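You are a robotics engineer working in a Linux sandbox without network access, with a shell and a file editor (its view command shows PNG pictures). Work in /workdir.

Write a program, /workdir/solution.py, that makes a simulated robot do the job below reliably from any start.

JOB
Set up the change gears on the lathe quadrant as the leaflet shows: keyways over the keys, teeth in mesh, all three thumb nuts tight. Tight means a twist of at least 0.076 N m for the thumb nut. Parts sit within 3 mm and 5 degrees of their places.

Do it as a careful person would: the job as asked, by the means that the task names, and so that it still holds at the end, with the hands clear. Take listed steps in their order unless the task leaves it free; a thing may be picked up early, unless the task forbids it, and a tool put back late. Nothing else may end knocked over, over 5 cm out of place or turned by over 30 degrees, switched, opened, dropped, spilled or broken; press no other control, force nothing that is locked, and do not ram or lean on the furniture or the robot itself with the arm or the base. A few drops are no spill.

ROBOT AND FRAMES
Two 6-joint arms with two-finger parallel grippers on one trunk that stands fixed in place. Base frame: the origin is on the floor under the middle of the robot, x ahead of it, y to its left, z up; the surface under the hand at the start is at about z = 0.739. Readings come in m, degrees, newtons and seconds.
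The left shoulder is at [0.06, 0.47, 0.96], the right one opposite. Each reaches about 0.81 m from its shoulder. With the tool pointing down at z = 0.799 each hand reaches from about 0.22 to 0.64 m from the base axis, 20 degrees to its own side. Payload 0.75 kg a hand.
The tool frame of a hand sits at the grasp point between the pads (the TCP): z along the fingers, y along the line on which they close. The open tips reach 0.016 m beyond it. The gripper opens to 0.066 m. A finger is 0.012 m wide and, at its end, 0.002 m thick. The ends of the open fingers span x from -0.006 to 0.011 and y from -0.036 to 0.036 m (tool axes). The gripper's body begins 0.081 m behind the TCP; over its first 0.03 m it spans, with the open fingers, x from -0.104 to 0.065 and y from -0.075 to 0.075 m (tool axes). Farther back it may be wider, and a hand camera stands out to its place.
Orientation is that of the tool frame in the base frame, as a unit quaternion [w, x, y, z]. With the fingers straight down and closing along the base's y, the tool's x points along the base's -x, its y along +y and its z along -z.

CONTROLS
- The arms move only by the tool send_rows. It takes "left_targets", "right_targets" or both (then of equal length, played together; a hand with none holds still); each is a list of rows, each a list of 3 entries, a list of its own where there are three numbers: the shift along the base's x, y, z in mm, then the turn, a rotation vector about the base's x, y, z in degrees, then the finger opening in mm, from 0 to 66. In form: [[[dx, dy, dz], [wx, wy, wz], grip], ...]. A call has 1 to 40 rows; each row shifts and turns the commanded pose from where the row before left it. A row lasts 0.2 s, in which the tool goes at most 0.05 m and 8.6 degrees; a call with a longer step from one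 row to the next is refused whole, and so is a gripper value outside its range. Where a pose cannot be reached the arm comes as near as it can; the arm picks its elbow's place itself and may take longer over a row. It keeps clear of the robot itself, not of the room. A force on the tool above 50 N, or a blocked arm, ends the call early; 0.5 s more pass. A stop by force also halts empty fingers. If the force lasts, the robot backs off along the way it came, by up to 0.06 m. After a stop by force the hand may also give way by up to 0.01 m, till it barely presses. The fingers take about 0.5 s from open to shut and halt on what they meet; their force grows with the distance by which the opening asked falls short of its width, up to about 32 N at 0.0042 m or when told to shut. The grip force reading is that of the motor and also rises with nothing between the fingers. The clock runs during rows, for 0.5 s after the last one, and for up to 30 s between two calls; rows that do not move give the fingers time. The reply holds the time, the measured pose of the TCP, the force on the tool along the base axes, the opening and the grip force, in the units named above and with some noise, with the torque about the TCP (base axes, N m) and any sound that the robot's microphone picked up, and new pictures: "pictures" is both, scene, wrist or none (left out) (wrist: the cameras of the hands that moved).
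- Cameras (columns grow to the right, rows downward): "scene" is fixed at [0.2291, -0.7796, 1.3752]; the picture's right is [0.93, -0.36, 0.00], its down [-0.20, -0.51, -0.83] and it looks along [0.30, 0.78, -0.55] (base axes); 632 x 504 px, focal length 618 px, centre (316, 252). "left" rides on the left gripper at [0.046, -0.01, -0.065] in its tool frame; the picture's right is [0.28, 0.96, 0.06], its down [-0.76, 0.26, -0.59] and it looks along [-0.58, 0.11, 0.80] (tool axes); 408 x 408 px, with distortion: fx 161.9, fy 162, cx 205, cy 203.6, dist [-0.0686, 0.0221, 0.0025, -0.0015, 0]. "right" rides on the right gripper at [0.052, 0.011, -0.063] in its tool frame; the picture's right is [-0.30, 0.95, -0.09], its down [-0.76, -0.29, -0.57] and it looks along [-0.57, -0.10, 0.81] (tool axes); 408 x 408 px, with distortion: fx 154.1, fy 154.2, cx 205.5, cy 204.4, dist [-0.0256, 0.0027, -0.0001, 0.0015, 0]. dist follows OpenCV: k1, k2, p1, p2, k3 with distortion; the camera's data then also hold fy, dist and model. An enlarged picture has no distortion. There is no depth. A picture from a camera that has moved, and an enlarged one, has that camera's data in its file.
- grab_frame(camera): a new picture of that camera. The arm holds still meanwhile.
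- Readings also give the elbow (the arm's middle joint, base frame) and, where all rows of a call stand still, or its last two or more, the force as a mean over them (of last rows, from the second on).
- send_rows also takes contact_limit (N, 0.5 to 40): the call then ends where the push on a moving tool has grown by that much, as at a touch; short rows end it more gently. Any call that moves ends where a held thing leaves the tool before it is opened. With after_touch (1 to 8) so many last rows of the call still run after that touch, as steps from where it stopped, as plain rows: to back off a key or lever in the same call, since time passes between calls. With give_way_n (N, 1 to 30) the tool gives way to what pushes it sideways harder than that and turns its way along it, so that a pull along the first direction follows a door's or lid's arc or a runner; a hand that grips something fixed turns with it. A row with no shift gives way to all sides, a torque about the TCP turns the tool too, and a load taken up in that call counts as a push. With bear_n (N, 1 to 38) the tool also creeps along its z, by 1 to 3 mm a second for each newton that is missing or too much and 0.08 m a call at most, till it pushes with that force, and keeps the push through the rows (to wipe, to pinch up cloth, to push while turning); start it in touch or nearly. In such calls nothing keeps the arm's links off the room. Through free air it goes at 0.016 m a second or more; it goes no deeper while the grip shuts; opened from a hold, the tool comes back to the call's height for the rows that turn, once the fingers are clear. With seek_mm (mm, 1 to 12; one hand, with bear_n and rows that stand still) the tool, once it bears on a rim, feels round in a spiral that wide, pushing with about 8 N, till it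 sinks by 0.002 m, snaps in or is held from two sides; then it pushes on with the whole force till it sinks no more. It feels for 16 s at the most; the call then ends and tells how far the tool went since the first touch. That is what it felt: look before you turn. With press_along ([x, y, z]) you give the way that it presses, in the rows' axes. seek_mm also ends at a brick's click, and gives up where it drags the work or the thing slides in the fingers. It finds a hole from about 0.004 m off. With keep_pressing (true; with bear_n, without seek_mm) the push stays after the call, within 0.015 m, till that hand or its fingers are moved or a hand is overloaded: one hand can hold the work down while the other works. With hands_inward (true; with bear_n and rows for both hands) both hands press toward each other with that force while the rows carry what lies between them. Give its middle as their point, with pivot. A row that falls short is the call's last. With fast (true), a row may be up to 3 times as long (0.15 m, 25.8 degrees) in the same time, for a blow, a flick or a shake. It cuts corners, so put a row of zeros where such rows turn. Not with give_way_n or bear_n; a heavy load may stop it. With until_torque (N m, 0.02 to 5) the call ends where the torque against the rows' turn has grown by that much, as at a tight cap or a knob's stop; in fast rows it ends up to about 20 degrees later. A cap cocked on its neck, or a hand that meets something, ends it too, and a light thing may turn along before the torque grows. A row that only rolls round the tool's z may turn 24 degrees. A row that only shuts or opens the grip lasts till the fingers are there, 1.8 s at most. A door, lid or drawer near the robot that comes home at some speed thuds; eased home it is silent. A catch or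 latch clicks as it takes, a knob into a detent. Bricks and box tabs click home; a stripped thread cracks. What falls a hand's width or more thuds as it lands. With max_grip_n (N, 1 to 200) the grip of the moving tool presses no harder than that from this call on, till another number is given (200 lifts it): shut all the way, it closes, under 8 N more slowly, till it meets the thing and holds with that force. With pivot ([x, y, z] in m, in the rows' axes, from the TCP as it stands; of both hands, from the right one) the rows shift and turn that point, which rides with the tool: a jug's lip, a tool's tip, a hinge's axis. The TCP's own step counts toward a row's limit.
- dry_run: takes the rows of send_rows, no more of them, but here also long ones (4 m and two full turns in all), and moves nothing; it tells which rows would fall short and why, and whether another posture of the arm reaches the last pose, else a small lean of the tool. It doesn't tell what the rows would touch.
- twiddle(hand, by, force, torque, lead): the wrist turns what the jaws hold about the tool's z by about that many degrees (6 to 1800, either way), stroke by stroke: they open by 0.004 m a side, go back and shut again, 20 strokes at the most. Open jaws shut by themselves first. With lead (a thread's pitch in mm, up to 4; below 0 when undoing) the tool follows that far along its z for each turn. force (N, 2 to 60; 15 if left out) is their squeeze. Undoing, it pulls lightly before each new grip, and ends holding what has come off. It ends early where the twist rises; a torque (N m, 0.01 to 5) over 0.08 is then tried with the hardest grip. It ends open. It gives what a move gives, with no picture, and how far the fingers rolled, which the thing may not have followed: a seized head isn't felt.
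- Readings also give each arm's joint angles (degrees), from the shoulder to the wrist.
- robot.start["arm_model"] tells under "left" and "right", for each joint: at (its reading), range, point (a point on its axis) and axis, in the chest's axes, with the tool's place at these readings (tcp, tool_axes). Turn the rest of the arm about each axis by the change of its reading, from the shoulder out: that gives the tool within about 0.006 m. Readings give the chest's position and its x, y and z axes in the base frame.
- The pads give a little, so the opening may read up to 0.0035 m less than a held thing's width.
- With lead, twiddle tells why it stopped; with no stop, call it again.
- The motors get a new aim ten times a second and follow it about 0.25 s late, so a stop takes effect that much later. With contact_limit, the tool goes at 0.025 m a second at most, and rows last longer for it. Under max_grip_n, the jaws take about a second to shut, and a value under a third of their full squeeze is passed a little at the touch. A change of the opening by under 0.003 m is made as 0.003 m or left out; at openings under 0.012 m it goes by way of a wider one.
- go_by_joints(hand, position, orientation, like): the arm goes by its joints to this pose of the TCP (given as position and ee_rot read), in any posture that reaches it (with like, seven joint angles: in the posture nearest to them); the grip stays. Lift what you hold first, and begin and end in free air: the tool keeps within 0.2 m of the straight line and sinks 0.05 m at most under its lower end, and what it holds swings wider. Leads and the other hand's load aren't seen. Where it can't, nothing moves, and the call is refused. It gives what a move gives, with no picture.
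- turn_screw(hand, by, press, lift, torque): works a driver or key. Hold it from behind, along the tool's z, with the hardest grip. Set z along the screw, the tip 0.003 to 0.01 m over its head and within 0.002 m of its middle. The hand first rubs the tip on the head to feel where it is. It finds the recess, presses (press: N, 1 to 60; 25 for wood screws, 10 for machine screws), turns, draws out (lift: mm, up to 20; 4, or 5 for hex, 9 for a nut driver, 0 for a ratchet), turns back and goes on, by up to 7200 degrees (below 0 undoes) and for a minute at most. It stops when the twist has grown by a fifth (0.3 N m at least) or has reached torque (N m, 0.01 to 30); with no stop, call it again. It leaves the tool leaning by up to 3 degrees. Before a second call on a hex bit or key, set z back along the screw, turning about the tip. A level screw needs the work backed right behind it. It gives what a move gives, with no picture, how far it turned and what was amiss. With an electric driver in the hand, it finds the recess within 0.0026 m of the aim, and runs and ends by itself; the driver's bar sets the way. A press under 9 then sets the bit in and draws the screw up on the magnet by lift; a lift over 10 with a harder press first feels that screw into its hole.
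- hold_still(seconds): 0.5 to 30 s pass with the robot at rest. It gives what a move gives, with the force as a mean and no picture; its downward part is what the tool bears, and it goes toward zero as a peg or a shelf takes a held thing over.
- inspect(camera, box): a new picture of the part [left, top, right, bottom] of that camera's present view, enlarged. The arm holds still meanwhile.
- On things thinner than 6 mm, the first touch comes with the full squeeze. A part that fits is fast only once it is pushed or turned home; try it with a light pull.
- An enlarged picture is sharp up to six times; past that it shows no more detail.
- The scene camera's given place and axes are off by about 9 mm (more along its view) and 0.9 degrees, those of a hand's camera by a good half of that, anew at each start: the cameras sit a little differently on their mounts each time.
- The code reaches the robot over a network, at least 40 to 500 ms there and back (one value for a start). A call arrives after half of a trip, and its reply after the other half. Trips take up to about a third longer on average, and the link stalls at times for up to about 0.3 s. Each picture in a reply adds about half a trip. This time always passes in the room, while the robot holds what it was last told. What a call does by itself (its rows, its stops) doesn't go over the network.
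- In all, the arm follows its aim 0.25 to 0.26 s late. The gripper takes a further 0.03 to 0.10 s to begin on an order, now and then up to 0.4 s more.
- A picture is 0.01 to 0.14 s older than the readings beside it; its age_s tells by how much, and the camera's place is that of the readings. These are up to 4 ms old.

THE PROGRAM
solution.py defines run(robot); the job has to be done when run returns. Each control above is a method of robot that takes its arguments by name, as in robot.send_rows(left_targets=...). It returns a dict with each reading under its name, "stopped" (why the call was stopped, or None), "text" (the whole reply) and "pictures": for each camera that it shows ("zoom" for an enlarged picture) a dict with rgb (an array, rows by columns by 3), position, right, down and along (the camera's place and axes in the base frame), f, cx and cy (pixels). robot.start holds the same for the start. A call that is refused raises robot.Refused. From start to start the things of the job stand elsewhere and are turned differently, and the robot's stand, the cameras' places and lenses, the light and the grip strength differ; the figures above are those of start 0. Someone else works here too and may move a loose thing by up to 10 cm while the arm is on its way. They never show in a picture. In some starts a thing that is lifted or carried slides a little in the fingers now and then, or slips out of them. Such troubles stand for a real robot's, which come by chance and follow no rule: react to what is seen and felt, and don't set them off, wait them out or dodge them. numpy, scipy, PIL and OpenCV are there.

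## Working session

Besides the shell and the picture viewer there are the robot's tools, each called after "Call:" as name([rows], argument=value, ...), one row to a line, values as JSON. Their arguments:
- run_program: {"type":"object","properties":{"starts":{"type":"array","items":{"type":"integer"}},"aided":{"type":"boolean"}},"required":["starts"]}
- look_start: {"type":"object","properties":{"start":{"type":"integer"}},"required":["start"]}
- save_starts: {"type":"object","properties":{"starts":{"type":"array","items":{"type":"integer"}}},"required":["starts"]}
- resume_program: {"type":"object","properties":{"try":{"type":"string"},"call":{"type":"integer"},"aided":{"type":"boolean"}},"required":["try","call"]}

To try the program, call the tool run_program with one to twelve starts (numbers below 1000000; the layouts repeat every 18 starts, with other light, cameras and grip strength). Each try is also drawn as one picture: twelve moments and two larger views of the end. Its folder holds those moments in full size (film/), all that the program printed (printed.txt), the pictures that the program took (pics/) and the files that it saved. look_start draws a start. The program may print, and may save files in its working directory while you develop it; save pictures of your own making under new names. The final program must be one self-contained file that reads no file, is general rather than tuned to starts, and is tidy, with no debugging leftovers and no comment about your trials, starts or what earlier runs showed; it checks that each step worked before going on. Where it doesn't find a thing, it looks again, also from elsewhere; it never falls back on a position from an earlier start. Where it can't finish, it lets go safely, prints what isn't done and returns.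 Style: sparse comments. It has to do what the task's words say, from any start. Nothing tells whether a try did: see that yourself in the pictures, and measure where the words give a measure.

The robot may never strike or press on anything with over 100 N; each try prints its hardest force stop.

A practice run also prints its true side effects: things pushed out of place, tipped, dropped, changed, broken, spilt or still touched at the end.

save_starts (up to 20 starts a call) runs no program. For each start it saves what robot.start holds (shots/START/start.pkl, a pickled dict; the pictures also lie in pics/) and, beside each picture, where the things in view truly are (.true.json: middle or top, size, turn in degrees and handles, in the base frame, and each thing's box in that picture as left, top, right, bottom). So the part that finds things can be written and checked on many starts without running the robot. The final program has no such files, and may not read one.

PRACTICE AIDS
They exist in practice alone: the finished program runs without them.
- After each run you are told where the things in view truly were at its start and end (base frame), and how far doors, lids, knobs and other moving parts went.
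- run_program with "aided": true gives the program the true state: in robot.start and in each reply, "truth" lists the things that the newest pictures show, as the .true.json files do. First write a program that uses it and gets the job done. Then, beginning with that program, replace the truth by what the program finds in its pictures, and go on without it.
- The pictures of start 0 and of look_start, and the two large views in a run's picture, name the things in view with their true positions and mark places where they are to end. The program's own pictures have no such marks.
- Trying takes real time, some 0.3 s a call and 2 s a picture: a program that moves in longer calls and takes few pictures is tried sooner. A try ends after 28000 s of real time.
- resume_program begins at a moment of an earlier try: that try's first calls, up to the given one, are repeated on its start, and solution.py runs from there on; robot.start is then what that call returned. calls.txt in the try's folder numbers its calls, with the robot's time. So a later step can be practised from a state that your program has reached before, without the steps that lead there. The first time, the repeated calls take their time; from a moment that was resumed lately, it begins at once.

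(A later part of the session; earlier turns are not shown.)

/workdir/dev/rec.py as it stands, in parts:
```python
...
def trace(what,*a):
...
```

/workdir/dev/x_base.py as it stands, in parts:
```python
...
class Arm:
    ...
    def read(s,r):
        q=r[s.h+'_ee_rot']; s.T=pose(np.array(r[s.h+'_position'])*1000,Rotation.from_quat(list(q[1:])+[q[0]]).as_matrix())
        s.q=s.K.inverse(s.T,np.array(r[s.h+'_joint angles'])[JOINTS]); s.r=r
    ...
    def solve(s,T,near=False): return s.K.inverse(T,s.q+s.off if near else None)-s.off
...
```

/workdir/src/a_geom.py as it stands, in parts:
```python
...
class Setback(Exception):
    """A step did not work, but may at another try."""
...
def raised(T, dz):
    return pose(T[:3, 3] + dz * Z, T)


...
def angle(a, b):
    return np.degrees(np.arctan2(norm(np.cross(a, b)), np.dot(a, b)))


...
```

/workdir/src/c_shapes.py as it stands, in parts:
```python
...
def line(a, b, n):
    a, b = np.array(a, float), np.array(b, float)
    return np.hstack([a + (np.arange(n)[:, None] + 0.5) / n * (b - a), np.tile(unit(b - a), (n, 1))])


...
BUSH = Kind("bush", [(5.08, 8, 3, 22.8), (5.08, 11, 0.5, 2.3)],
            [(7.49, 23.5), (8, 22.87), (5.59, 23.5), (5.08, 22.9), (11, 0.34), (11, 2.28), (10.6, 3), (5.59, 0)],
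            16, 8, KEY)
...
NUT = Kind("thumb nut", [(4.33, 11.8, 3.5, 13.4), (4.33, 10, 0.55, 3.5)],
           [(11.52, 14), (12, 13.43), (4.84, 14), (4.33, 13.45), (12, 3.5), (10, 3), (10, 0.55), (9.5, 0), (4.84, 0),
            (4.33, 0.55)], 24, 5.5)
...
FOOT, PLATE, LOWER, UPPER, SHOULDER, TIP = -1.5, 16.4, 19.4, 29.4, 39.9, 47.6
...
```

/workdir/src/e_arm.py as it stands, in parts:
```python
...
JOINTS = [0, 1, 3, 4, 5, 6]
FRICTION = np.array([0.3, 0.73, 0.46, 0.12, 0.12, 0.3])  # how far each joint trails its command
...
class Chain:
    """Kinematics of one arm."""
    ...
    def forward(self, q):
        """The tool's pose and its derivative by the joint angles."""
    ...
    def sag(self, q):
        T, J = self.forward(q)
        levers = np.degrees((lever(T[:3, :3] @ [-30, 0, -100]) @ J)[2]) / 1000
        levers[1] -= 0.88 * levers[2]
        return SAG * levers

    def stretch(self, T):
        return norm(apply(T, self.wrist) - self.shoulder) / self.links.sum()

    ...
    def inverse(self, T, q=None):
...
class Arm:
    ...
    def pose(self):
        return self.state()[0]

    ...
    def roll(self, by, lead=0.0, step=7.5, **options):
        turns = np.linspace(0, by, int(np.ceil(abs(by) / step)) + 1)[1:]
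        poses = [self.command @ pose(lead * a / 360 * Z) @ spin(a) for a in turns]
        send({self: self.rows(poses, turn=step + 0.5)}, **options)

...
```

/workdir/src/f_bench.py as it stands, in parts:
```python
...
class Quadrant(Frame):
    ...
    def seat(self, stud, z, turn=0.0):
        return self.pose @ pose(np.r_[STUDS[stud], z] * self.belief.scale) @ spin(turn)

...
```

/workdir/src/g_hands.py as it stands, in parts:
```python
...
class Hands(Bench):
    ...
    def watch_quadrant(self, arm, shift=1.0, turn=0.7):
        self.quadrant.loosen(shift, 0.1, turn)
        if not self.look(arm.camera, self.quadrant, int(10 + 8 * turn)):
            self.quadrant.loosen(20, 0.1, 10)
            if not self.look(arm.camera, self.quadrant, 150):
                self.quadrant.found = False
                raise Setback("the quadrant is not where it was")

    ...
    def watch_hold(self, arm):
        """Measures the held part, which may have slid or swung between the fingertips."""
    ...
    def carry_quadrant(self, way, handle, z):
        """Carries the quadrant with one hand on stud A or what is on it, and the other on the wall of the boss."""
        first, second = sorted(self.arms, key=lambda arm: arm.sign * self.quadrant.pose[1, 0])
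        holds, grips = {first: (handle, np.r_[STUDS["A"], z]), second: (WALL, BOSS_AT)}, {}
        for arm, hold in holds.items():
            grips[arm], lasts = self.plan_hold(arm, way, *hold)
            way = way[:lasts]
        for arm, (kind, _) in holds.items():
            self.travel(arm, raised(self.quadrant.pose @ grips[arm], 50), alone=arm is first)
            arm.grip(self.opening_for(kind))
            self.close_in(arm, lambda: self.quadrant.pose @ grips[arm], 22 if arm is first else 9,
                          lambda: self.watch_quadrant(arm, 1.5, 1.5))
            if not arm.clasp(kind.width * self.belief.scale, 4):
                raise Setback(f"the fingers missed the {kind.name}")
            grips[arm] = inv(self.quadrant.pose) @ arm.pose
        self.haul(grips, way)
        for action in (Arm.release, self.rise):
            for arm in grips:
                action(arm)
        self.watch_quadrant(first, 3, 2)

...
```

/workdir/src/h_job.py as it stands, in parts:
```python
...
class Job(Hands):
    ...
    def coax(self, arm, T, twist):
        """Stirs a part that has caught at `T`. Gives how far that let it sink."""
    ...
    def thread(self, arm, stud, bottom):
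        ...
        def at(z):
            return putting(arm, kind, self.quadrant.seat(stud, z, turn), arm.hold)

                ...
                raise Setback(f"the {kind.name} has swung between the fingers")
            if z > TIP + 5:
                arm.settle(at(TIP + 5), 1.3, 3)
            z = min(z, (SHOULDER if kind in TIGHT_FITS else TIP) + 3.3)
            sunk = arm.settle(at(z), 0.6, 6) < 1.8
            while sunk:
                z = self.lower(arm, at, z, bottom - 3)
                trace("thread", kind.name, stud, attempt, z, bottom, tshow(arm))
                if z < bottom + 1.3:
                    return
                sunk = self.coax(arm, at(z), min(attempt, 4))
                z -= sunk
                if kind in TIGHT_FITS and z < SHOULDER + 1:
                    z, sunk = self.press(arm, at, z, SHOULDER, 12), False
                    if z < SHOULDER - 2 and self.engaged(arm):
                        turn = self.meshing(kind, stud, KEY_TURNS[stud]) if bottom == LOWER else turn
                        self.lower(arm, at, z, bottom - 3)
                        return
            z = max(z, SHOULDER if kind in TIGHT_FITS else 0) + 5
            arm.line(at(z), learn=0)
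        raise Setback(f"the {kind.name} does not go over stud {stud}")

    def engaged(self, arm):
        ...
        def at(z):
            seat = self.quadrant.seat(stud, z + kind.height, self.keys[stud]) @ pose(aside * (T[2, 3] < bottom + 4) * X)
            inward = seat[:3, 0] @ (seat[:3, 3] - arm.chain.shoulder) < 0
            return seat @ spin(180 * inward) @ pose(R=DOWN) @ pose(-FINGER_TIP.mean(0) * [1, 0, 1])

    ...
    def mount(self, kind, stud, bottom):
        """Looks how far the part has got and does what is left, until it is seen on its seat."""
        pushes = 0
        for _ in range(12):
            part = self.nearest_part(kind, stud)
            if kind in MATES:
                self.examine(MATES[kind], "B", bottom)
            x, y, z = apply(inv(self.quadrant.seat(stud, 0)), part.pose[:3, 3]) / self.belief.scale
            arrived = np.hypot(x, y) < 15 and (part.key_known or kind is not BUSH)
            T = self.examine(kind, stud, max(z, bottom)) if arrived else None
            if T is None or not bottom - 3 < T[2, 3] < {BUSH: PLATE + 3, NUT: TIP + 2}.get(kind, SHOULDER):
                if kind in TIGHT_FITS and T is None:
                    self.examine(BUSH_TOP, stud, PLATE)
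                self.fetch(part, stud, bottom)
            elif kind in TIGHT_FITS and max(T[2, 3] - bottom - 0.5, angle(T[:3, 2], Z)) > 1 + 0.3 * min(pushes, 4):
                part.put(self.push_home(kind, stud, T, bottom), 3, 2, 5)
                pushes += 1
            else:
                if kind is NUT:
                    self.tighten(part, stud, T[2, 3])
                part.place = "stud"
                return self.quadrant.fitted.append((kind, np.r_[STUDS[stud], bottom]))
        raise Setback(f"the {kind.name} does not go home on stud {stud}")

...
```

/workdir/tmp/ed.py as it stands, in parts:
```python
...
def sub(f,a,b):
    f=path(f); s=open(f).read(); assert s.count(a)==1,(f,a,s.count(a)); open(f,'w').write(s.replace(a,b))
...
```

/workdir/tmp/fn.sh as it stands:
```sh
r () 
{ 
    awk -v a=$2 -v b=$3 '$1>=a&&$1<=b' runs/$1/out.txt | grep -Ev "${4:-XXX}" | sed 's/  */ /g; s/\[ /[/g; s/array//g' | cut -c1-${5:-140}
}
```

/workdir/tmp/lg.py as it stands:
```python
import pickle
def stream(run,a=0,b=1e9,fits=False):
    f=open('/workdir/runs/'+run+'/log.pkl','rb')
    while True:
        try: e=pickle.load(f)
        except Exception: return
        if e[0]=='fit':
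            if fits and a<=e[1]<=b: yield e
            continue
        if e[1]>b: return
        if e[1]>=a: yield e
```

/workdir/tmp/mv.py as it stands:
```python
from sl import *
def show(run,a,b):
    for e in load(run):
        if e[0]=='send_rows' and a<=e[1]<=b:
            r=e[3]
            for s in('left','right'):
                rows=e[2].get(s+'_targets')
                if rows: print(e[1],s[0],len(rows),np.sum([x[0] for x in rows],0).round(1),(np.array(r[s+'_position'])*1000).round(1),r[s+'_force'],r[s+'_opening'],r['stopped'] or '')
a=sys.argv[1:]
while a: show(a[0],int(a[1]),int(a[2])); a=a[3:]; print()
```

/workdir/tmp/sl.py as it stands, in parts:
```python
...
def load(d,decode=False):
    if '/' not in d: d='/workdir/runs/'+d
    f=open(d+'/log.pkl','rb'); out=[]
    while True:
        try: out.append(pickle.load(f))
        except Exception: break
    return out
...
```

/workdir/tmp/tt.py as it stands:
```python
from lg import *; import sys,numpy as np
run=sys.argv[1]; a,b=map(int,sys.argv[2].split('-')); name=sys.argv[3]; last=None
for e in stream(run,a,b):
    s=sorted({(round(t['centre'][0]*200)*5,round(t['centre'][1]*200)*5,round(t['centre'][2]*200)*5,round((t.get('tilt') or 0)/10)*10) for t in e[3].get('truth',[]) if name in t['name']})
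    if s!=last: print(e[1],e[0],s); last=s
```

```bash
cd /workdir/tmp; cat > nr.py <<'E'
from lg import *
import glob,re,sys,numpy as np
from numpy.linalg import norm
for d in sorted(glob.glob('/workdir/runs/%s_*'%sys.argv[1])):
    run=d.split('/')[-1]; L=open(d+'/out.txt').read().split('\n')
    ev=[(int(l.split()[0]),l.split()[4]) for l in L if ' thread thumb nut' in l]
    if not ev: continue
    prev=None; out=[]; state=0
    for e in stream(run,ev[0][0],ev[-1][0]+40):
        if e[0]!='send_rows': continue
        last=[x for x in ev if x[0]<=e[1]][-1]
        side='left' if 'left_targets' in e[2] else 'right'; rows=e[2][side+'_targets']
        p=np.array(e[3][side+'_position']); tr=e[3].get('truth',[])
        nuts=[t for t in tr if 'nut' in t['name'] and norm((np.array(t['centre'])-p)[:2])<.03]
        b=[t for t in tr if ('bush' in t['name'] or 'gear' in t['name']) and 'board' not in t['name']]
        s='-'
        if nuts and b:
            t=min(nuts,key=lambda t:norm((np.array(t['centre'])-p)[:2])); o=min(norm((np.array(t['centre'])-x['centre'])[:2]) for x in b)
            s='%.0f/%d/t%s'%(o*1000,t['foot_top_z'][0]*1000%100,t.get('tilt'))
        tot=np.sum([r[1] for r in rows],0)
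        if len(rows)==16 and abs(norm(tot)-120)<1 and e[1]-last[0]<8: out.append(f'| {last[1]}{e[1]} {prev} > {s}'); state=4
        elif state:
            state-=1
            if not state: out.append('>> '+s)
        prev=s
    print(run[:3],run[9:],*out)
E
python3 nr.py '04[457]'
```

```text
044 24 | A810 0/95/t0 > 0/95/t0 >> 0/95/t0 | B945 0/95/t0 > 0/95/t0 >> 0/95/t0 | C1114 0/95/t0 > 0/95/t0 >> 0/95/t0
044 25 | A741 0/92/t0 > 0/91/t0 >> 1/91/t0 | B872 0/92/t0 > 0/91/t0 >> 0/91/t0 | C1002 0/92/t0 > 0/91/t0 >> 0/91/t0
044 27 | A1188 0/92/t0 > 0/92/t0 >> 0/92/t0 | B1329 0/92/t0 > 0/92/t0 >> 0/92/t0
044 28 | A819 1/82/t6 > 0/83/t0 >> 0/83/t0 | B932 0/84/t0 > 0/83/t0 >> 0/83/t0 | C1058 0/84/t0 > 0/83/t0 >> 0/83/t0
044 30 | A1557 0/84/t0 > 0/84/t0 >> 0/84/t0 | B1755 0/84/t0 > 0/84/t0 >> 0/84/t0 | C1897 0/84/t0 > 0/84/t0 >> 0/84/t0
044 31 | A750 0/95/t0 > 0/94/t0 >> 0/94/t0 | B887 0/95/t0 > 0/94/t0 >> 0/94/t0 | C1052 0/95/t0 > 0/94/t0 >> 0/94/t0
044 32 | A770 2/80/t7 > 0/82/t0 >> 0/82/t0 | B900 0/82/t0 > 0/81/t0 >> 0/81/t0 | C1033 0/82/t0 > 0/81/t0 >> 0/81/t0
044 33 | A875 0/86/t1 > 0/86/t0 >> 0/86/t0 | B1021 0/86/t0 > 0/86/t0 >> 0/86/t0 | C1160 0/86/t0 > 0/86/t0 >> 0/86/t0
044 34 | A1200 0/98/t0 > 0/97/t0 >> 0/97/t0 | B1334 0/98/t0 > 0/97/t0 >> 0/97/t0 | C1481 1/98/t0 > 1/97/t0 >> 1/97/t0
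044 35 | A723 0/95/t0 > 0/94/t0 >> 0/94/t0 | B855 0/95/t0 > 0/94/t0 >> 0/95/t0 | C1021 0/95/t0 > 0/94/t0 >> 0/94/t0
045 26 | A653 0/0/t0 > 0/0/t0 >> 0/0/t0 | B782 0/0/t0 > 0/0/t0 >> 0/0/t0 | C961 1/99/t7 > 0/99/t6 >> 1/0/t0
045 27 | A1038 0/92/t0 > 0/92/t0 >> 0/92/t0 | B1179 2/93/t2 > 0/92/t0 >> 0/92/t0 | C1301 1/92/t0 > 1/92/t0 >> 1/92/t0
045 29 | A795 0/95/t0 > 0/94/t0 >> 0/94/t0 | B927 0/95/t0 > 0/94/t0 >> 0/94/t0 | C1045 0/95/t0 > 0/94/t0 >> 0/94/t0
045 37 | A714 0/82/t0 > 0/82/t0 >> 0/82/t0 | B837 0/82/t0 > 0/82/t0 >> 0/82/t0 | C961 0/82/t0 > 0/82/t0 >> 0/82/t0
045 38 | A779 0/91/t0 > 0/91/t0 >> 0/91/t0 | B927 0/91/t0 > 0/91/t0 >> 0/91/t0 | C1124 0/91/t1 > 0/91/t0 >> 0/91/t0
045 39 | A742 0/98/t0 > 0/97/t0 >> 0/97/t0
045 40 | A738 1/91/t6 > 0/92/t0 >> 0/92/t0 | B948 0/92/t8 > 1/91/t7 >> 0/92/t0 | C1100 1/92/t0 > 1/92/t0 >> 0/92/t0
045 41 | A799 1/95/t0 > 0/94/t0 >> 0/94/t0 | B944 0/95/t0 > 0/94/t0 >> 0/94/t0 | C1078 0/95/t0 > 0/94/t0 >> 0/94/t0
045 45 | A880 2/94/t1 > 0/92/t6 >> 0/92/t0 | B1019 0/92/t7 > 1/92/t6 >> 0/92/t0 | C1141 0/92/t0 > 0/92/t0 >> 0/92/t0
045 48 | A3214 1/84/t0 > 0/84/t0 >> 0/84/t0 | B3360 0/84/t0 > 0/84/t0 >> 0/84/t0
045 52 | A862 0/97/t6 > 0/97/t7 >> 0/98/t0 | B992 0/98/t0 > 0/97/t0 >> 0/97/t0 | C1138 0/98/t0 > 0/97/t0 >> 0/97/t0
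047 26 | A696 1/0/t0 > 1/0/t0 >> 1/0/t0 | B857 0/0/t0 > 0/0/t0 >> 0/0/t0 | C1086 1/0/t7 > 1/0/t0 >> 1/0/t0
047 27 | A947 2/94/t1 > 5/93/t2 >> - | A1065 0/92/t0 > 0/92/t0 >> 0/92/t0 | B1246 0/92/t0 > 0/92/t0 >> 0/92/t0 | C1428 0/92/t0 > 0/92/t0 >> 0/92/t0
047 36 | A655 0/91/t0 > 0/91/t0 >> 0/91/t0 | B856 0/91/t0 > 0/91/t0 >> 0/91/t0 | C1108 0/91/t0 > 0/91/t0 >> 0/91/t0
047 39 | A824 0/98/t0 > 0/97/t0 >> 0/97/t0 | B1070 0/98/t0 > 0/97/t0 >> 0/97/t0 | C1250 0/98/t0 > 0/97/t0 >> 0/97/t0
047 40 | A827 0/92/t0 > 0/92/t0 >> 0/92/t0 | B1003 0/92/t0 > 0/92/t0 >> 0/92/t0 | C1161 0/92/t0 > 0/92/t0 >> 0/92/t0
047 42 | A735 0/95/t0 > 0/95/t0 >> 0/95/t0 | B963 0/95/t0 > 1/95/t0 >> 0/95/t0 | C1142 0/95/t0 > 0/95/t0 >> 0/95/t0
047 43 | A730 0/92/t0 > 0/91/t0 >> 0/91/t0 | B922 0/92/t0 > 0/91/t0 >> 0/91/t0 | C1109 0/92/t0 > 0/91/t0 >> 0/91/t0
047 46 | A837 0/84/t0 > 0/83/t0 >> 0/83/t0 | B997 0/84/t0 > 0/83/t0 >> 0/83/t0 | C1162 0/84/t0 > 0/83/t0 >> 0/83/t0
047 48 | A867 0/84/t0 > 0/84/t0 >> 0/84/t0 | C3310 0/83/t3 > 0/84/t0 >> 0/84/t0
047 49 | A838 3/94/t17 > 7/94/t14 >> - | A971 6/93/t20 > 9/93/t21 >> - | A1030 0/95/t0 > 0/94/t0 >> 0/94/t0 | B1265 1/95/t0 > 1/94/t0 >> 1/94/t0
047 50 | A832 0/82/t0 > 1/81/t0 >> 1/81/t0 | B997 0/82/t0 > 0/81/t0 >> 0/81/t0 | C1185 0/82/t0 > 0/81/t0 >> 0/81/t0
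047 51 | A934 0/86/t1 > 0/86/t0 >> 0/86/t0 | B1124 0/86/t0 > 0/86/t0 >> 0/86/t0 | C1343 0/86/t0 > 0/86/t0 >> 0/86/t0
```

```bash
cd /workdir/tmp; cat > frx.py <<'E'
from sl import *
from lg import *
from e_arm import Chain,JOINTS,FRICTION
import glob,sys
np.set_printoptions(precision=2,suppress=True,linewidth=200)
D={}
for d in sorted(glob.glob('/workdir/runs/%s_*'%sys.argv[1])):
    run=d.split('/')[-1]; prev={}
    for e in stream(run):
        r=e[3]
        if e[0]=='start': ch={s:Chain(r,s) for s in('left','right')}
        for s in ('left','right'):
            if s+'_position' not in r: continue
            if e[0]=='send_rows' and s+'_targets' not in e[2]: continue
            if e[0] in('inspect','grab_frame'): continue
            T=pose(np.array(r[s+'_position'])*1000,Rotation.from_quat(np.roll(r[s+'_ee_rot'],-1)).as_matrix())
            q=ch[s].inverse(T,np.array(r[s+'_joint angles'])[JOINTS])
            if e[0]=='send_rows' and s in prev:
                rows=e[2][s+'_targets']; dx=np.r_[np.sum([x[0] for x in rows],0),np.sum([x[1] for x in rows],0)]
                J=ch[s].forward(q+ch[s].sag(q))[1]
                D.setdefault((run,s),[]).append(np.r_[e[1],len(rows),np.linalg.solve(J,dx),q-prev[s],ch[s].stretch(T),T[:3,3],r[s+'_opening'],rows[-1][2]])
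            prev[s]=q
pickle.dump({k:np.array(v) for k,v in D.items()},open('frx.pkl','wb'))
E
python3 frx.py '047'; cat > frx2.py <<'E'
import pickle,numpy as np
np.set_printoptions(precision=2,suppress=True,linewidth=200)
for k,A in pickle.load(open('frx.pkl','rb')).items():
    n,rows,dc,dq=A[:,0],A[:,1],A[:,2:8],A[:,8:14]; free=A[:,-1]>5
    out=[]
    for j in range(6):
        s=np.sign(dq[:,j])*(abs(dq[:,j])>0.08); ok=np.r_[False,(s[1:]*s[:-1]==-1)&(rows[1:]==1)&free[1:]&free[:-1]]
        out.append(np.median(((dc-dq)[:,j]*s/2)[ok]) if ok.sum()>3 else np.nan)
    print(k,np.array(out),(rows==1).sum())
E
python3 frx2.py
```

```text
('047_start26', 'left') [  nan  0.18  0.19 -0.05 -0.1   0.14] 294
('047_start26', 'right') [  nan  0.39  0.01 -0.04 -0.05  0.07] 224
('047_start27', 'left') [  nan  0.17  0.16 -0.04 -0.05  0.08] 382
('047_start27', 'right') [ 0.12  0.18  0.18 -0.05 -0.07  0.07] 247
('047_start36', 'left') [  nan -0.05  0.13 -0.01 -0.07  0.04] 328
('047_start36', 'right') [  nan   nan  0.26 -0.08 -0.08 -0.02] 230
('047_start39', 'left') [  nan   nan  0.19 -0.01 -0.08  0.13] 324
('047_start39', 'right') [  nan  0.55  0.2  -0.05 -0.08  0.05] 256
('047_start40', 'left') [  nan  0.25  0.25 -0.05 -0.09  0.08] 307
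('047_start40', 'right') [  nan  0.33  0.19 -0.04 -0.07  0.08] 266
('047_start42', 'left') [  nan  0.58  0.13 -0.02 -0.07  0.04] 332
('047_start42', 'right') [  nan  0.2   0.09 -0.09 -0.07  0.04] 196
('047_start43', 'left') [  nan  0.4   0.22 -0.03 -0.06  0.09] 318
('047_start43', 'right') [  nan  0.48  0.16 -0.05 -0.06  0.07] 227
('047_start46', 'left') [  nan  0.18  0.23 -0.05 -0.09  0.05] 294
('047_start46', 'right') [  nan  0.08  0.12 -0.08 -0.11 -0.01] 294
('047_start48', 'left') [  nan -0.05  0.21 -0.05 -0.05  0.12] 262
('047_start48', 'right') [ 0.09  0.53  0.21 -0.05 -0.06 -0.01] 1367
('047_start49', 'left') [  nan  0.48  0.21 -0.05 -0.06  0.06] 286
('047_start49', 'right') [  nan  0.11  0.18 -0.07 -0.13  0.03] 231
('047_start50', 'left') [ 0.11 -0.05  0.24 -0.03 -0.08  0.07] 321
('047_start50', 'right') [  nan  0.02  0.2  -0.03 -0.08  0.08] 234
('047_start51', 'left') [  nan  0.18  0.09 -0.05 -0.09  0.01] 357
('047_start51', 'right') [  nan  0.    0.18 -0.05 -0.06 -0.02] 311
```

```bash
cd /workdir/tmp; python3 -c "
import pickle,numpy as np
np.set_printoptions(precision=2,suppress=True,linewidth=200)
A=pickle.load(open('frx.pkl','rb'))[('047_start49','right')]
for a in A:
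    if 828<=a[0]<=837 or 959<=a[0]<=970 or 1020<=a[0]<=1030: print(int(a[0]),int(a[1]),a[2:8],a[8:14],a[14:18].round(1))
"
```

```text
828 17 [  27.74   62.9  -117.69    1.31   55.63  -39.21] [ 39.23  24.99 -45.59   0.21  20.42 -27.25] [  0.9 283.5  34.9 846.2]
829 5 [ 0.04  1.36  2.09 -0.15 -2.74  0.65] [-0.06  1.17  1.36  0.04 -2.42 -0.09] [  0.9 283.7  34.2 827.9]
832 1 [ 0.03 -0.15  0.93 -0.04 -1.31  0.08] [ 0.05  0.45 -0.06 -0.22 -0.32  0.1 ] [  0.9 284.1  34.4 823.8]
833 1 [ 0.01 -0.41  0.28  0.05 -0.47  0.06] [ 0.01 -0.02  0.63  0.08 -1.12  0.07] [  0.9 284.1  35.3 820.8]
834 1 [ 0.01  0.12  0.05 -0.1   0.09  0.04] [-0.02 -0.06  0.9   0.15 -0.77 -0.06] [  0.9 283.1  33.9 816.9]
835 1 [ 0.07  0.32 -1.09 -0.08  0.32  0.06] [ 0.06  0.09 -0.88 -0.19  0.96  0.27] [  0.9 283.5  34.6 820.4]
836 1 [-0.09  0.63  1.17  0.01 -0.76 -0.4 ] [ 0.   -0.03  0.79 -0.19 -0.94  0.05] [  0.9 283.8  33.8 816.7]
837 1 [-0.01  0.23 -0.78  0.16 -0.38 -0.11] [ 0.03  0.2  -0.4  -0.07  0.35  0.05] [  0.9 283.9  34.1 816.8]
959 26 [  32.74  114.69 -215.47    1.92  100.8   -85.29] [ 68.67  37.19 -64.59  -0.06  27.34 -48.32] [  0.9 283.4  33.  846.9]
960 5 [ 0.08  1.29  2.   -0.12 -2.59  0.7 ] [ 0.13  1.42  1.04 -0.11 -2.42  0.16] [  0.9 282.8  33.7 827.9]
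963 3 [-0.15  0.46  0.51 -0.15 -0.9   0.1 ] [-0.02  0.46  0.52  0.04 -0.86 -0.03] [  0.9 282.6  33.1 820.9]
964 1 [ 0.09  0.14 -0.34 -0.1  -0.23  0.07] [ 0.03  0.2   0.05 -0.19 -0.07  0.08] [  0.9 282.7  32.5 818.7]
965 1 [-0.04 -0.87 -0.18 -0.05  0.    0.05] [-0.02 -0.06  0.09 -0.23  0.04 -0.03] [  0.9 283.4  31.7 818.8]
966 1 [ 0.07  0.28 -0.31  0.14 -0.07  0.06] [-0.01  0.02 -0.47 -0.07 -0.13  0.34] [  0.9 284.8  34.1 820.9]
967 1 [ 0.04 -0.09  0.92  0.08  0.12 -0.49] [ 0.06 -0.06  1.04  0.27 -0.58 -0.01] [  0.9 282.2  31.9 816.3]
968 1 [-0.11  0.31 -1.1  -0.24  0.27 -0.  ] [ 0.    0.09 -1.07 -0.    0.98 -0.25] [  0.9 282.9  33.5 820.8]
969 1 [ 0.01  0.66  1.24 -0.06 -0.82  0.5 ] [ 0.    0.32  0.16 -0.23 -0.77 -0.  ] [  0.9 284.   34.2 816.9]
970 1 [-0.01  0.21  0.18  0.16 -0.39  0.01] [-0.    0.02  0.07  0.   -0.08  0.07] [  0.9 284.   34.1 816.4]
```

```bash
cd /workdir && . tmp/fn.sh; r 047_start46 1335 1471 'keyed|wind' 170 | grep -v 'look' | head -50; r 047_start48 135 160 'keyed' 170 | tail -8
```

```text
1341 CK 15 put_back
1341 hold on left 7.83 8 8 19.99 -90.00 0.68
1341 hold on right 13.63 8 8 40.01 80.00 0.57
1356 close_in [-0.6 0.2 0.9 0.1 0.1 -0. ]
1373 close_in [-0. 0.3 1.4 0. -0.2 0.2]
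1374 SETBACK the fingers missed the wall of the boss
1378 hold on left 7.75 8 8 20.00 -90.00 0.68
1378 hold on right 13.64 8 8 45.01 80.00 0.55
1391 close_in [0.9 0.1 0.7 -0. 0. 0.3]
1405 close_in [0. 0.3 1.6 0.2 -0.2 -0.1]
1406 SETBACK the fingers missed the wall of the boss
1410 hold on left 11.05 8 8 25.00 -100.00 0.67
1410 hold on right 16.77 8 8 45.01 60.00 0.50
1423 close_in [0.1 -0. 0.4 0.1 -0.1 -0.2]
1439 close_in [1. 0.7 2.8 0.2 -0.3 -0.1]
1441 carry [2. 1. 1.] [0. 0. 6. 0.] (([-2., -1., 1.]), [-0.1, -6.1, -13.8], 25.5) (([-3., -2., 1.]), [5.1, 11.0, -9.8], 15.5) [([0.734, 0.785], 0)]
1442 carry [8. 1. -2.] [1. 0. 6. 0.] (([-12., -2., 1.]), [-7.8, 3.2, -4.6], 25.5) (([-3., 0., 1.]), [-6.5, -3.0, 2.6], 14.8) [([0.734, 0.785], 0)]
1443 carry [5. -0. -2.] [3. 0. 6. -0.] (([-9., -1., 1.]), [-6.0, -0.3, -11.6], 25.5) (([-2., 1., 1.]), [4.0, 7.7, -5.5], 14.8) [([0.734, 0.785], 0)]
1444 carry [4. 2. -2.] [4. 0. 6. -1.] (([-8., -3., 1.]), [-4.9, -0.3, -2.2], 25.5) (([-1., -1., 1.]), [-5.2, -2.5, 4.1], 14.4) [([0.734, 0.785], 0)]
1445 carry [3. 1. -2.] [6. 1. 6. -1.] (([-7., -2., 1.]), [-8.0, 1.5, -9.4], 25.5) (([-0., -0., 2.]), [0.3, 2.1, -8.9], 14.4) [([0.734, 0.785], 0)]
1446 carry [-1. 3. -1.] [7. 1. 6. -2.] (([-2., -4., 1.]), [-9.2, 4.2, -1.5], 25.5) (([3., -3., 1.]), [-5.5, -3.6, 4.5], 14.1) [([0.734, 0.785], 0)]
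1447 carry [-1. 2. -0.] [6. 2. 6. -2.] (([-1., -2., 1.]), [-0.7, -4.0, -9.4], 25.5) (([1., -2., 1.]), [7.8, 5.4, -0.6], 14.1) [([0.734, 0.785], 0)]
1448 carry [2. 2. -1.] [6. 2. 6. -2.] (([-4., -3., 0.]), [-11.4, 4.3, 1.2], 25.5) (([-0., -2., 1.]), [-6.6, -4.0, 4.0], 14.1) [([0.734, 0.785], 0)]
1449 carry [1. 0. -0.] [7. 3. 6. -3.] (([-2., -1., 0.]), [-5.6, 0.5, -9.1], 25.5) (([-0., -1., 2.]), [2.7, 1.3, -6.2], 13.7) [([0.734, 0.785], 0)]
1450 carry [1. 2. -0.] [7. 3. 6. -3.] (([-2., -2., 0.]), [-12.0, 5.0, -2.3], 25.5) (([-0., -1., 1.]), [-7.4, -6.0, 6.6], 13.7) [([0.734, 0.785], 0)]
1451 carry [-0. 1. -0.] [7. 4. 6. -3.] (([-1., -1., 0.]), [-4.9, 0.0, -8.5], 25.5) (([1., -1., 2.]), [2.8, 0.2, -5.9], 13.7) [([0.734, 0.785], 0)]
1452 carry [-1. 2. -1.] [7. 4. 6. -3.] (([-1., -2., -0.]), [-13.0, 6.3, 1.0], 25.5) (([2., -1., 2.]), [-8.5, -5.6, 7.5], 13.3) [([0.734, 0.785], 0)]
1453 carry [-1. 2. -0.] [7. 5. 6. -3.] (([-0., -2., 0.]), [-5.7, -0.8, -8.1], 25.5) (([1., -2., 2.]), [8.1, 4.0, -0.3], 13.3) [([0.734, 0.785], 0)]
1454 carry [-0. 1. 0.] [6. 5. 6. -3.] (([0., -1., -0.]), [-14.9, 6.3, 1.0], 25.5) (([-1., -1., 2.]), [-9.8, -6.8, 7.3], 13.3) [([0.734, 0.785], 0)]
1455 carry [-1. 1. 1.] [6. 5. 6. -3.] (([1., -0., 0.]), [-9.9, 2.9, -7.6], 25.5) (([-0., -1., 2.]), [0.3, -2.0, -2.7], 12.9) [([0.734, 0.785], 0)]
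1456 carry [-1. 0. 1.] [6. 6. 6. -3.] (([1., -0., -1.]), [-16.3, 6.9, 1.7], 25.5) (([0., -1., 2.]), [-2.1, -3.1, 5.5], 12.9) [([0.734, 0.785], 0)]
1457 carry [-2. 1. 1.] [6. 6. 6. -3.] (([2., -0., -0.]), [1.1, -1.7, -5.6], 25.5) (([-0., -1., 2.]), [6.8, 1.7, -1.5], 12.9) [([0.734, 0.785], 0)]
1458 carry [-1. 0. 1.] [5. 6. 6. -2.] (([2., 0., -1.]), [7.1, -6.1, -5.4], 25.5) (([-0., -1., 2.]), [-2.5, -2.7, -1.0], 12.9) [([0.734, 0.785], 0)]
1471 DONE
1471 time 4010.86
140 look left quadrant 0.60 seen 0.70 inn [-0.1 0. 0.4 -0. -0. -0. ] err [5.4 -3.4 0.7 -0.6]
144 close_in [0.8 -0.1 1.1 -0. -0.1 0.1]
149 look right quadrant 0.60 seen 0.80 inn [0.2 0.3 -0.6 -0. 0. 0.1] err [5.4 -3.1 -0.2 -0.5]
152 look right quadrant 0.55 seen 0.56 inn [-0.3 0.4 -0.2 0.1 0.1 -0. ] err [5.1 -3. 0.2 -0.6]
155 close_in [-0.2 0.1 -0.9 0.2 0.2 -0.5]
156 SETBACK the fingers missed the wall of the boss
160 hold on left 15.25 8 8 50.00 -80.00 0.92
160 hold on right 11.33 8 8 25.00 100.00 0.92
```

```bash
cd /workdir/tmp; python3 mv.py 047_start46 1366 1376;  python3 mv.py 047_start46 1400 1407; python3 mv.py 047_start48 150 157; python3 tt.py 047_start46 1335-1471 quad | head -40
```

```text
1366 r 1 [-0.6 -0.6 -0.4] [ 337.1 -122.9  778.5] [-0.5, -1.7, 0.9] 0.0255 
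1367 r 1 [-0.4  0.5  0.3] [ 337.1 -122.8  778.6] [-1.4, -2.0, -0.8] 0.0255 
1368 r 1 [-0.6 -0.4 -0.7] [ 337.6 -122.5  779.1] [0.6, 0.0, -0.1] 0.0255 
1370 r 5 [  1.2   1.7 -13. ] [ 338.3 -122.2  769.6] [-3.3, -4.5, 5.3] 0.0259 
1371 r 1 [ 0.4 -0.3 -1. ] [ 338.3 -121.7  768.7] [-3.9, -3.8, 6.2] 0.0259 
1372 r 1 [-2.3 -1.7 -2.2] [ 338.5 -121.   768.4] [-1.0, -1.1, 3.3] 0.0255 
1373 r 1 [1.  0.8 0.3] [ 337.4 -120.6  767.9] [-1.0, -1.5, 3.1] 0.0255 
1374 r 6 [0. 0. 0.] [ 337.1 -120.1  767.8] [-1.6, -0.6, 1.8] 0.0189 
1375 l 1 [ 1.2 -1.2  6.6] [277.7  49.7 792.7] [2.3, -3.9, -1.8] 0.0255 
1376 l 4 [0. 0. 0.] [277.7  50.8 791.9] [1.3, -2.0, -2.2] 0.0329 

1400 r 1 [ 0.5  0.3 -0.4] [ 338.5 -122.4  779.1] [-2.6, -2.1, 0.4] 0.0252 
1402 r 6 [ -0.4  -0.8 -16.2] [ 338.4 -122.   769.2] [-5.3, -4.3, 4.3] 0.0255 
1403 r 1 [-0.  -0.1 -1.2] [ 338.5 -121.4  768.4] [-4.6, -5.0, 5.5] 0.0255 
1404 r 1 [ 0.6 -0.7 -0.7] [ 338.6 -121.1  768.1] [-4.4, -4.1, 7.0] 0.0255 
1405 r 1 [ 1.5 -1.4 -0.4] [ 338.4 -121.   767.7] [-4.5, -2.5, 6.7] 0.0252 
1406 r 6 [0. 0. 0.] [ 339.2 -120.   767.7] [-5.6, -1.6, 4.3] 0.0189 
1407 l 1 [ 2.6 -1.7  4.3] [277.5  48.8 792.3] [0.5, -4.9, -1.9] 0.0255 

150 r 8 [  5.4   2.8 -32.2] [ 600.4 -167.4  785.7] [-8.7, -3.2, 2.9] 0.0257 
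151 r 1 [-2.8 -2.4 -1.1] [ 599.6 -167.7  783. ] [6.9, 1.5, 0.4] 0.0257 
153 r 5 [  1.9   3.7 -11.7] [ 599.1 -167.   773.1] [-9.8, -3.9, 4.3] 0.0257 
154 r 1 [-3.  -2.5 -5.5] [ 599.6 -167.   770.9] [-3.3, -0.6, 2.0] 0.0257 
155 r 1 [ 2.4 -0.3  9.7] [ 598.9 -167.2  769.1] [12.3, 3.8, -2.7] 0.0257 
156 r 6 [0. 0. 0.] [ 597.4 -165.8  769.2] [4.3, 3.5, -2.7] 0.0194 
157 l 1 [ 1.8 -2.2  7.9] [540.7  17.2 775.1] [0.1, -0.6, -1.7] 0.0103 

1335 send_rows [(300, -30, 760, 0)]
1339 send_rows [(295, -30, 760, 0)]
1374 send_rows [(300, -30, 760, 0)]
1441 send_rows [(295, -30, 760, 0)]
1442 send_rows [(320, -25, 760, 0)]
1443 send_rows [(320, -20, 760, 0)]
1444 send_rows [(355, -15, 760, 0)]
1446 send_rows [(390, -10, 760, 0)]
1448 send_rows [(415, -5, 760, 0)]
1449 send_rows [(415, 0, 760, 0)]
1450 send_rows [(445, 5, 760, 0)]
1451 send_rows [(450, 5, 760, 0)]
1452 send_rows [(480, 10, 760, 0)]
1454 send_rows [(510, 20, 760, 0)]
1456 send_rows [(540, 30, 760, 0)]
1457 send_rows [(540, 25, 760, 0)]
1458 send_rows [(540, 30, 760, 0)]
1459 send_rows [(540, 25, 760, 0)]
1465 send_rows [(535, 25, 760, 0)]
```

```bash
cd /workdir; grep -h 'EXAMINE thumb' runs/04[457]_*/out.txt | sed 's/.*\[\(.*\)\].*/\1/' | awk '{printf "%.1f/%.1f ", sqrt($1*$1+$2*$2), $3}' | tr ' ' '\n' | sort -t/ -k2 -n | tr '\n' ' '; cat tmp/ed.py
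```

```text
0.1/40.7 0.6/41.4 0.5/41.8 0.6/41.8 0.7/42.1 0.3/45.9 0.3/46.0 0.5/46.1 0.6/46.1 0.6/46.1 0.1/46.2 0.4/46.2 0.1/46.3 0.1/46.3 0.2/46.3 0.3/46.3 0.6/46.3 0.6/46.3 0.6/46.3 0.1/46.4 0.2/46.4 0.3/46.4 0.3/46.4 0.4/46.4 0.6/46.4 0.4/46.5 0.2/46.6 0.3/46.6 0.4/46.6 0.5/46.6 0.5/46.6 0.4/46.7 0.4/46.7 0.6/46.7 0.6/46.7 0.4/46.8 0.4/46.8 0.5/46.8 0.5/46.8 0.4/46.9 0.5/46.9 0.5/46.9 0.6/46.9 0.7/46.9 0.3/47.0 0.3/47.0 0.5/47.0 0.6/47.0 0.6/47.0 0.1/47.1 0.3/47.2 0.4/47.2 0.5/47.2 0.8/47.2 0.4/47.3 0.4/47.4 0.6/47.4 0.4/47.5 0.4/47.5 0.4/47.5 0.2/47.6 0.3/47.6 0.4/47.6 0.6/47.6 0.2/47.7 0.5/47.8 0.2/47.9 0.4/47.9 0.4/47.9 0.4/47.9 0.4/47.9 0.4/48.0 0.4/48.1 0.4/48.1 0.5/48.1 0.1/48.2 0.4/48.2 0.5/48.2 0.6/48.2 0.2/48.3 0.3/48.3 0.6/48.3 0.3/48.4 0.5/48.4 0.5/48.4 0.6/48.4 0.6/48.4 0.4/48.5 0.5/48.5 0.2/48.6 0.3/48.6 0.7/48.6 0.4/48.7 0.5/48.7 0.4/48.8 0.7/48.8 0.4/48.9 0.3/49.1 0.6/49.5 import glob
def path(f): return glob.glob(f'/workdir/src/{f}_*.py')[0] if len(f)==1 else '/workdir/'+f
def sub(f,a,b):
    f=path(f); s=open(f).read(); assert s.count(a)==1,(f,a,s.count(a)); open(f,'w').write(s.replace(a,b))
def between(f,a,z,b):
    f=path(f); s=open(f).read(); assert s.count(a)==1,(f,a,s.count(a)); i=s.index(a); j=s.index(z,i+1) if z else len(s); open(f,'w').write(s[:i]+b+s[j:])
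```

```bash
cd /workdir; grep -h 'EXAMINE' runs/04[457]_*/out.txt | grep -v thumb | sed 's/.*EXAMINE \(.*\) \[\([^]]*\)\].*/\2 \1/' | awk '{print $3}' | sort -n | uniq -c | awk '{printf "%s:%s ", $2,$1}'; cd tmp; cat > e.py <<'E'
from ed import *
sub('h',"""                if z < bottom + 1.3:
                    return
                sunk = self.coax(arm, at(z), min(attempt, 4))
""","""                if self.centred(arm, stud, 1.1 + 0.1 * attempt) if kind is NUT else z < bottom + 1.3:
                    return
                sunk = kind is not NUT and self.coax(arm, at(z), min(attempt, 4))
""")
sub('h',"""            arm.line(at(z), learn=0)
        raise Setback(f"the {kind.name} does not go over stud {stud}")
""","""            arm.line(raised(arm.pose, 5) if kind is NUT else at(z), learn=0)
        raise Setback(f"the {kind.name} does not go over stud {stud}")

    def centred(self, arm, stud, slack):
        \"\"\"Tells whether the held nut sits square on the end of its stud.\"\"\"
        self.watch_hold(arm)
        self.watch_quadrant(arm)
        T = inv(self.quadrant.seat(stud, TIP)) @ arm.pose @ arm.hold
        trace("centred", T[:3, 3].round(1), angle(T[:3, 2], Z))
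        return norm(T[:2, 3]) < slack and T[2, 3] < 4 and angle(T[:3, 2], Z) < 10
""")
sub('h',"""            if T is None or not bottom - 3 < T[2, 3] < {BUSH: PLATE + 3, NUT: TIP + 2}.get(kind, SHOULDER):
""","""            if T is None and arrived and kind is NUT:
                part.place = None
            elif T is None or not bottom - 2 < T[2, 3] < {BUSH: PLATE + 3, NUT: TIP + 4}.get(kind, SHOULDER):
""")
sub('g',"self.belief.scale, 4):","self.belief.scale, 5.5):")
E
python3 e.py
```

```text
15.8:2 16.1:2 16.2:7 16.3:3 16.4:5 16.5:9 16.6:17 16.7:16 16.8:30 16.9:44 17.:34 17.1:40 17.2:25 17.3:34 17.4:32 17.5:26 17.6:19 17.7:16 17.8:11 17.9:10 18.:5 18.1:3 18.2:2 18.3:2 18.4:1 19.1:1 19.2:2 19.3:3 19.4:4 19.5:7 19.6:10 19.7:14 19.8:12 19.9:19 20.:27 20.1:35 20.2:12 20.3:22 20.4:15 20.5:17 20.6:10 20.7:8 20.8:4 20.9:5 21.:1 25.6:1 25.8:1 26.5:1 27.5:1 28.1:2 29.:1 29.1:2 29.2:2 29.3:2 29.4:1 29.5:4 29.6:3 29.7:3 29.8:11 29.9:10 30.:12 30.1:14 30.2:19 30.3:23 30.4:22 30.5:16 30.6:17 30.7:11 30.8:8 30.9:9 31.:6 31.1:4 31.2:3 31.3:1 31.4:1 33.:1 33.2:1 33.5:1 33.6:1 33.8:1 33.9:1 34.2:3 34.3:1 34.4:1 34.5:2 34.6:1 34.7:1 34.8:4 35.:3 35.1:1 35.2:2 35.3:5 35.4:1 35.5:2 35.6:9 35.7:2 35.8:3 35.9:1 36.:3 36.1:2 36.2:3 36.3:4 36.4:5 36.5:3 36.6:6 36.7:4 36.8:4 36.9:1 37.:5 37.1:4 37.2:2 37.3:3 37.4:2 37.5:2 37.8:1 
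```

```bash
cd /workdir/tmp; cat > e.py <<'E'
from ed import *
sub('h',"if T is None and arrived and kind is NUT:","if T is None and arrived and kind is NUT and part.key_known:")
E
python3 e.py; cat > ny.py <<'E'
from lg import *
import glob,re,sys,numpy as np
from numpy.linalg import norm
wrap=lambda a:(a+180)%360-180
for d in sorted(glob.glob('/workdir/runs/%s_*'%sys.argv[1])):
    run=d.split('/')[-1]; H={}; E={}
    for e in stream(run,300):
        tr=e[3].get('truth',[]); Q=[t for t in tr if 'quad' in t['name']]
        if not Q: continue
        q=Q[0]; a=np.radians(q['yaw']); ux=np.array([np.cos(a),np.sin(a)]); s=q['size'][0]/.2218
        for t in tr:
            if 'foot_top_z' not in t or 'quad' in t['name'] or 'board' in t['name']: continue
            p=(np.array(t['centre'])-q['centre'])[:2]*1000/s; p=np.array([p@ux,p@[-ux[1],ux[0]]])
            for k,c in dict(A=(-76.46,-1.91),B=(-32.57,14.08),C=(8.66,-7.83)).items():
                if norm(p-c)<3 and t['foot_top_z'][0]<q['foot_top_z'][1]+.002:
                    if 'nut' in t['name']: H.setdefault(k,[]).append(wrap(t['yaw']-q['yaw']))
                    else: E.setdefault(k,{})[t['name'].split()[1][:3]]=(round(wrap(t['yaw']-q['yaw']),1),round((t['foot_top_z'][0]-q['foot_top_z'][0])*1000/s),t.get('tilt'))
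    out=[]
    for k,h in H.items():
        u=np.unwrap(h,period=360); out.append('%s %.0f back %.1f'%(k,u[0]-u.min(),u[-1]-u.min()))
    print(run[9:],*out,' | ',*[k+':'+','.join('%s'%v[0] for v in e.values()) for k,e in sorted(E.items())], 'tilt',max([v[2] for e in E.values() for v in e.values()],default=0))
E
python3 ny.py 047
```

```text
26 A 1670 back 0.0 B 1670 back 0.0 C 1697 back 1.0  |  A:3.0,3.0,4.0 B:-3.0,-2.0,-2.0 C:-4.0,-4.0,-3.0 tilt 0
27 A 1407 back 1.0 B 1564 back 0.0 C 1563 back 1.0  |  A:0.0,1.0,0.0 B:-1.0,-1.0,-1.0 C:-3.0,-3.0,-2.0 tilt 180
36 A 2265 back 1.0 B 2264 back 0.0 C 2265 back 1.0  |  A:1.0,0.0,1.0 B:0.0,1.0,-1.0 C:-3.0,-4.0,-3.0 tilt 0
39 A 1570 back 1.0 B 1570 back 1.0 C 1570 back 1.0  |  A:-4.0,-4.0,-3.0 B:2.0,3.0,3.0 C:-3.0,-3.0,-4.0 tilt 0
40 A 1779 back 0.0 B 1778 back 0.0 C 1779 back 0.0  |  A:2.0,1.0,1.0 B:-1.0,-1.0,-1.0 C:-3.0,-3.0,-3.0 tilt 0
42 A 2023 back 1.0 B 2038 back 0.0 C 2023 back 0.0  |  A:3.0,3.0,2.0 B:-1.0,-1.0,-1.0 C:-3.0,-3.0,-3.0 tilt 0
43 A 2053 back 0.0 B 2038 back 1.0 C 2038 back 0.0  |  A:-4.0,-4.0,-3.0 B:2.0,3.0,2.0 C:-2.0,-2.0,-5.0 tilt 0
46 A 1670 back 0.0 B 1671 back 0.0 C 1671 back 0.0  |  A:-3.0,-4.0,-3.0 B:2.0,2.0,1.0 C:-4.0,-4.0,-5.0 tilt 0
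48 A 2294 back 1.0 B 2255 back 1.0 C 2908 back 2.0  |  A:-2.0,-3.0,0.0 B:2.0,2.0,2.0 C:-4.0,-4.0,-4.0 tilt 0
49 A 1757 back 0.0 B 1757 back 0.0  |  A:-1.0,0.0,-2.0 B:-1.0,-2.0,-2.0 C:-3.0,-3.0,-3.0 tilt 0
50 A 1663 back 0.0 B 1663 back 0.0 C 1664 back 0.0  |  A:8.0,7.0,9.0 B:-5.0,-5.0,-5.0 C:-4.0,-4.0,-1.0 tilt 0
51 A 1957 back 1.0 B 1948 back 0.0 C 1948 back 0.0  |  A:-4.0,-3.0,-4.0 B:2.0,2.0,0.0 C:-3.0,-3.0,-2.0 tilt 0
```

```bash
cd /workdir; . tmp/fn.sh; r 047_start27 805 900 'keyed|wind|lower| id ' 150 | head -40; cd tmp; python3 tt.py 047_start27 810-900 fibre | head; cat sf.py | head -30
```

```text
806 look left fibre gear 0.71 seen 1.00 inn [0.4 0.6 -0.4 0.1 -0. 0. ] err [3.8 3.7 -0.4 0.7]
809 look left fibre gear 0.69 seen 1.00 inn [0. 0. -0.2 0.1 0. 0. ] err [3.7 3.6 -0.6 0.7]
813 close_in [0.5 -0.3 0.3 -0.2 -0. -0.2]
814 clasp 49.90 50.67
817 measure left fibre gear 0.65 seen 0.94 inn [0.5 0.3 0. 0.1 0.2 0.1] err [3.6 3.1 -0.1 0.6]
817 hold [0.2 0.5 -0.3 -0.1 0.1 -0.2]
818 TEXT ['stopped in row 17 (left hand): the held thing left the tool; the commanded pose is now the measured one']
818 SETBACK stopped in row 17 (left hand): the held thing left the tool; the commanded pose is now the measured one
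830 look left quadrant 0.58 seen 0.91 inn [-0.1 -0. -0. 0. 0. -0.1] err [6.3 2.5 -0.3 0.1]
831 measure left brass gear 0.84 seen 1.00 inn [-0.7 0. 1.1 0.3 -0.1 -0. ] err [5.1 2.7 -0.7 -0. ]
831 EXAMINE brass gear B [-0.1 -0.6 30.5 0.1 0.3 -1.2] F0 q-87 bus 299,-3 765 y-1 t0|bra 299,-3 777 y-1 t0
833 look left quadrant 0.58 seen 0.92 inn [0.1 0. -0.1 0.1 -0. 0.1] err [6.4 2.5 -0.4 0.2]
834 measure left bush 0.72 seen 1.00 inn [-0.3 0.5 1.3 0.5 -0.1 0. ] err [6.2 3.4 -0.8 0.8]
834 EXAMINE bush C [-0.5 -0.2 17.7 0.1 0.5 -2.4] F0 q-87 bus 280,-43 765 y-3 t0|spa 280,-43 767 y-3 t0
838 look right fibre gear 0.67 seen 1.00 inn [2.7 -4.5 -6.5 -0.2 -0. -0. ] err [4.9 2.4 -0.7 -180. ]
838 plan fibre gear right 11.40 [(5, 0.93, 32), (5, 0.79, -55)]
843 look right fibre gear 0.70 seen 1.00 inn [1. 1. -1.7 0. 0. 0. ] err [5.5 3.1 -1.3 0.1]
846 look right fibre gear 0.65 seen 1.00 inn [0.3 -0.1 -1.3 -0. 0.1 0. ] err [5.4 2.9 -2. 0.1]
851 close_in [0.4 0.1 -0.1 -0. -0.1 0. ]
852 clasp 49.90 50.67
855 measure right fibre gear 0.65 seen 0.93 inn [0.3 0.3 -0.2 -0.2 0.2 -0.1] err [5. 3.7 -1.3 0.3]
855 hold [-0.3 0.4 -0. -0. 0.3 0.2]
858 measure right fibre gear 0.79 seen 0.93 inn [0.4 0.7 -0.4 0.1 -0. 0. ] err [6.3 2.3 -0.9 -0.2]
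858 hold [0.1 0. -0. -0. 0. -0. ]
859 look right quadrant 0.60 seen 0.39 inn [-0.2 0.4 0. 0.2 -0. -0. ] err [6.1 2.9 -0.3 0.2]
865 thread fibre gear C 0 40.78 29.40 F10 q-87 bus 281,-43 765 y-3 t0|fib 281,-42 787 y-3 t180
866 coax 0.70 [-0.8 -1.4 -3.4 -0.5 0.1 0.2]
867 press 5 32.49 [-0.7 -1.8 -4.6 -0.3 0. -0. ] F3 q-87 bus 280,-43 765 y-3 t0|fib 280,-43 778 y-2 t179
869 measure right fibre gear 0.81 seen 0.93 inn [0.6 0.2 -0.1 -1.2 -0.6 0. ] err [6.1 1.6 0. -0.1]
869 hold [0.2 -0. -0.1 -0. 1.4 0. ]
869 engaged 32.33 1.56
877 look right quadrant 0.52 seen 0.97 inn [-0. -0.1 0.2 -0.1 0.2 -0. ] err [6.1 2.6 -0.1 0.1]
878 measure right brass gear 0.78 seen 1.00 inn [-0.3 -0.6 1.2 0.2 -0.2 0.1] err [5.5 2.4 -0.6 0. ]
878 EXAMINE brass gear B [0.5 -0.3 30.6 0.2 0.2 -1.1] F0 q-87 bus 299,-3 765 y-1 t0|bra 299,-3 777 y-1 t0
880 look right quadrant 0.50 seen 0.97 inn [-0.2 -0.4 -0.1 0.1 0.1 0.1] err [6. 2.3 -0.4 0.2]
881 measure right fibre gear 0.72 seen 1.00 inn [-0.1 -0.2 -0. 0.2 0.1 -0.1] err [5.1 2.5 -0.7 0.7]
881 EXAMINE fibre gear C [0.2 -0.1 30.5 -0.1 0.2 -2.4] F0 q-87 bus 280,-43 765 y-3 t0|fib 281,-43 777 y-3 t180
881 CK 11 mount spacer A 29.4
883 look right quadrant 0.56 seen 0.92 inn [0.5 0.7 0.1 -0.3 0.1 -0.1] err [6.6 2.9 -0.3 0. ]
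884 measure right bush 0.62 seen 1.00 inn [-0.2 -0.5 0.7 0.2 -0.2 -1.5] err [5.8 3.2 -1.2 0.6]
810 send_rows [(315, 270, 750, 0)]
815 send_rows [(315, 270, 770, 0)]
816 send_rows [(315, 270, 840, 0)]
818 send_rows [(410, -10, 750, 180)]
853 send_rows [(410, -10, 765, 180)]
854 send_rows [(405, -15, 835, 180)]
856 send_rows [(280, -45, 835, 180)]
857 send_rows [(280, -45, 810, 180)]
860 send_rows [(280, -40, 800, 180)]
861 send_rows [(280, -40, 795, 180)]
from sl import *; from mont import mont
def show(run,ns,size=400,cols=4,crop=1.5,out='/workdir/tmp/a.png'):
    P={};ims=[];F={}
    for e in load(run):
        if e[0]=='fit': F.setdefault(e[1],[]).append(e[3])
        elif isinstance(e[3],dict) and e[3].get('pictures') and e[1] in ns: P[e[1]]=e[3]
    for n in ns:
        if n not in P: continue
        v=View(pic(P[n]))
        if n not in F: im=cv2.resize(v.rgb[...,::-1],None,fx=size/v.size.max(),fy=size/v.size.max()); cv2.putText(im,str(n),(3,14),0,0.45,(0,255,255),1); ims.append(im)
        for f in F.get(n,[]):
            v.hidden=cv2.imdecode(f['hidden'],0); uv=v.uv(apply(f['T'],f['edges'][:,:3]))
            ims.append(drawfit(v,f['T'],f['edges'].astype(float),crop if crop and np.ptp(uv,axis=0).max()*crop<v.size.max() else None,size,f"{n} {f['name']} {f['score']:.2f}"))
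    if out: mont(ims,min(cols,len(ims)),out)
    return ims
if __name__=='__main__':
    a=sys.argv[1:]; o={}; ims=[]; runs=[]
    for x in a:
        if '=' in x: k,v=x.split('='); o[k]=eval(v)
        elif 'start' in x: runs.append((x,[]))
        elif '-' in x: p,q=x.split('-'); runs[-1][1].extend(range(int(p),int(q)+1))
        else: runs[-1][1].append(int(x))
    for r,ns in runs: ims+=show(r,ns,out=None,**o)
    mont(ims,min(o.get('cols',4),len(ims)),'/workdir/tmp/a.png')
```

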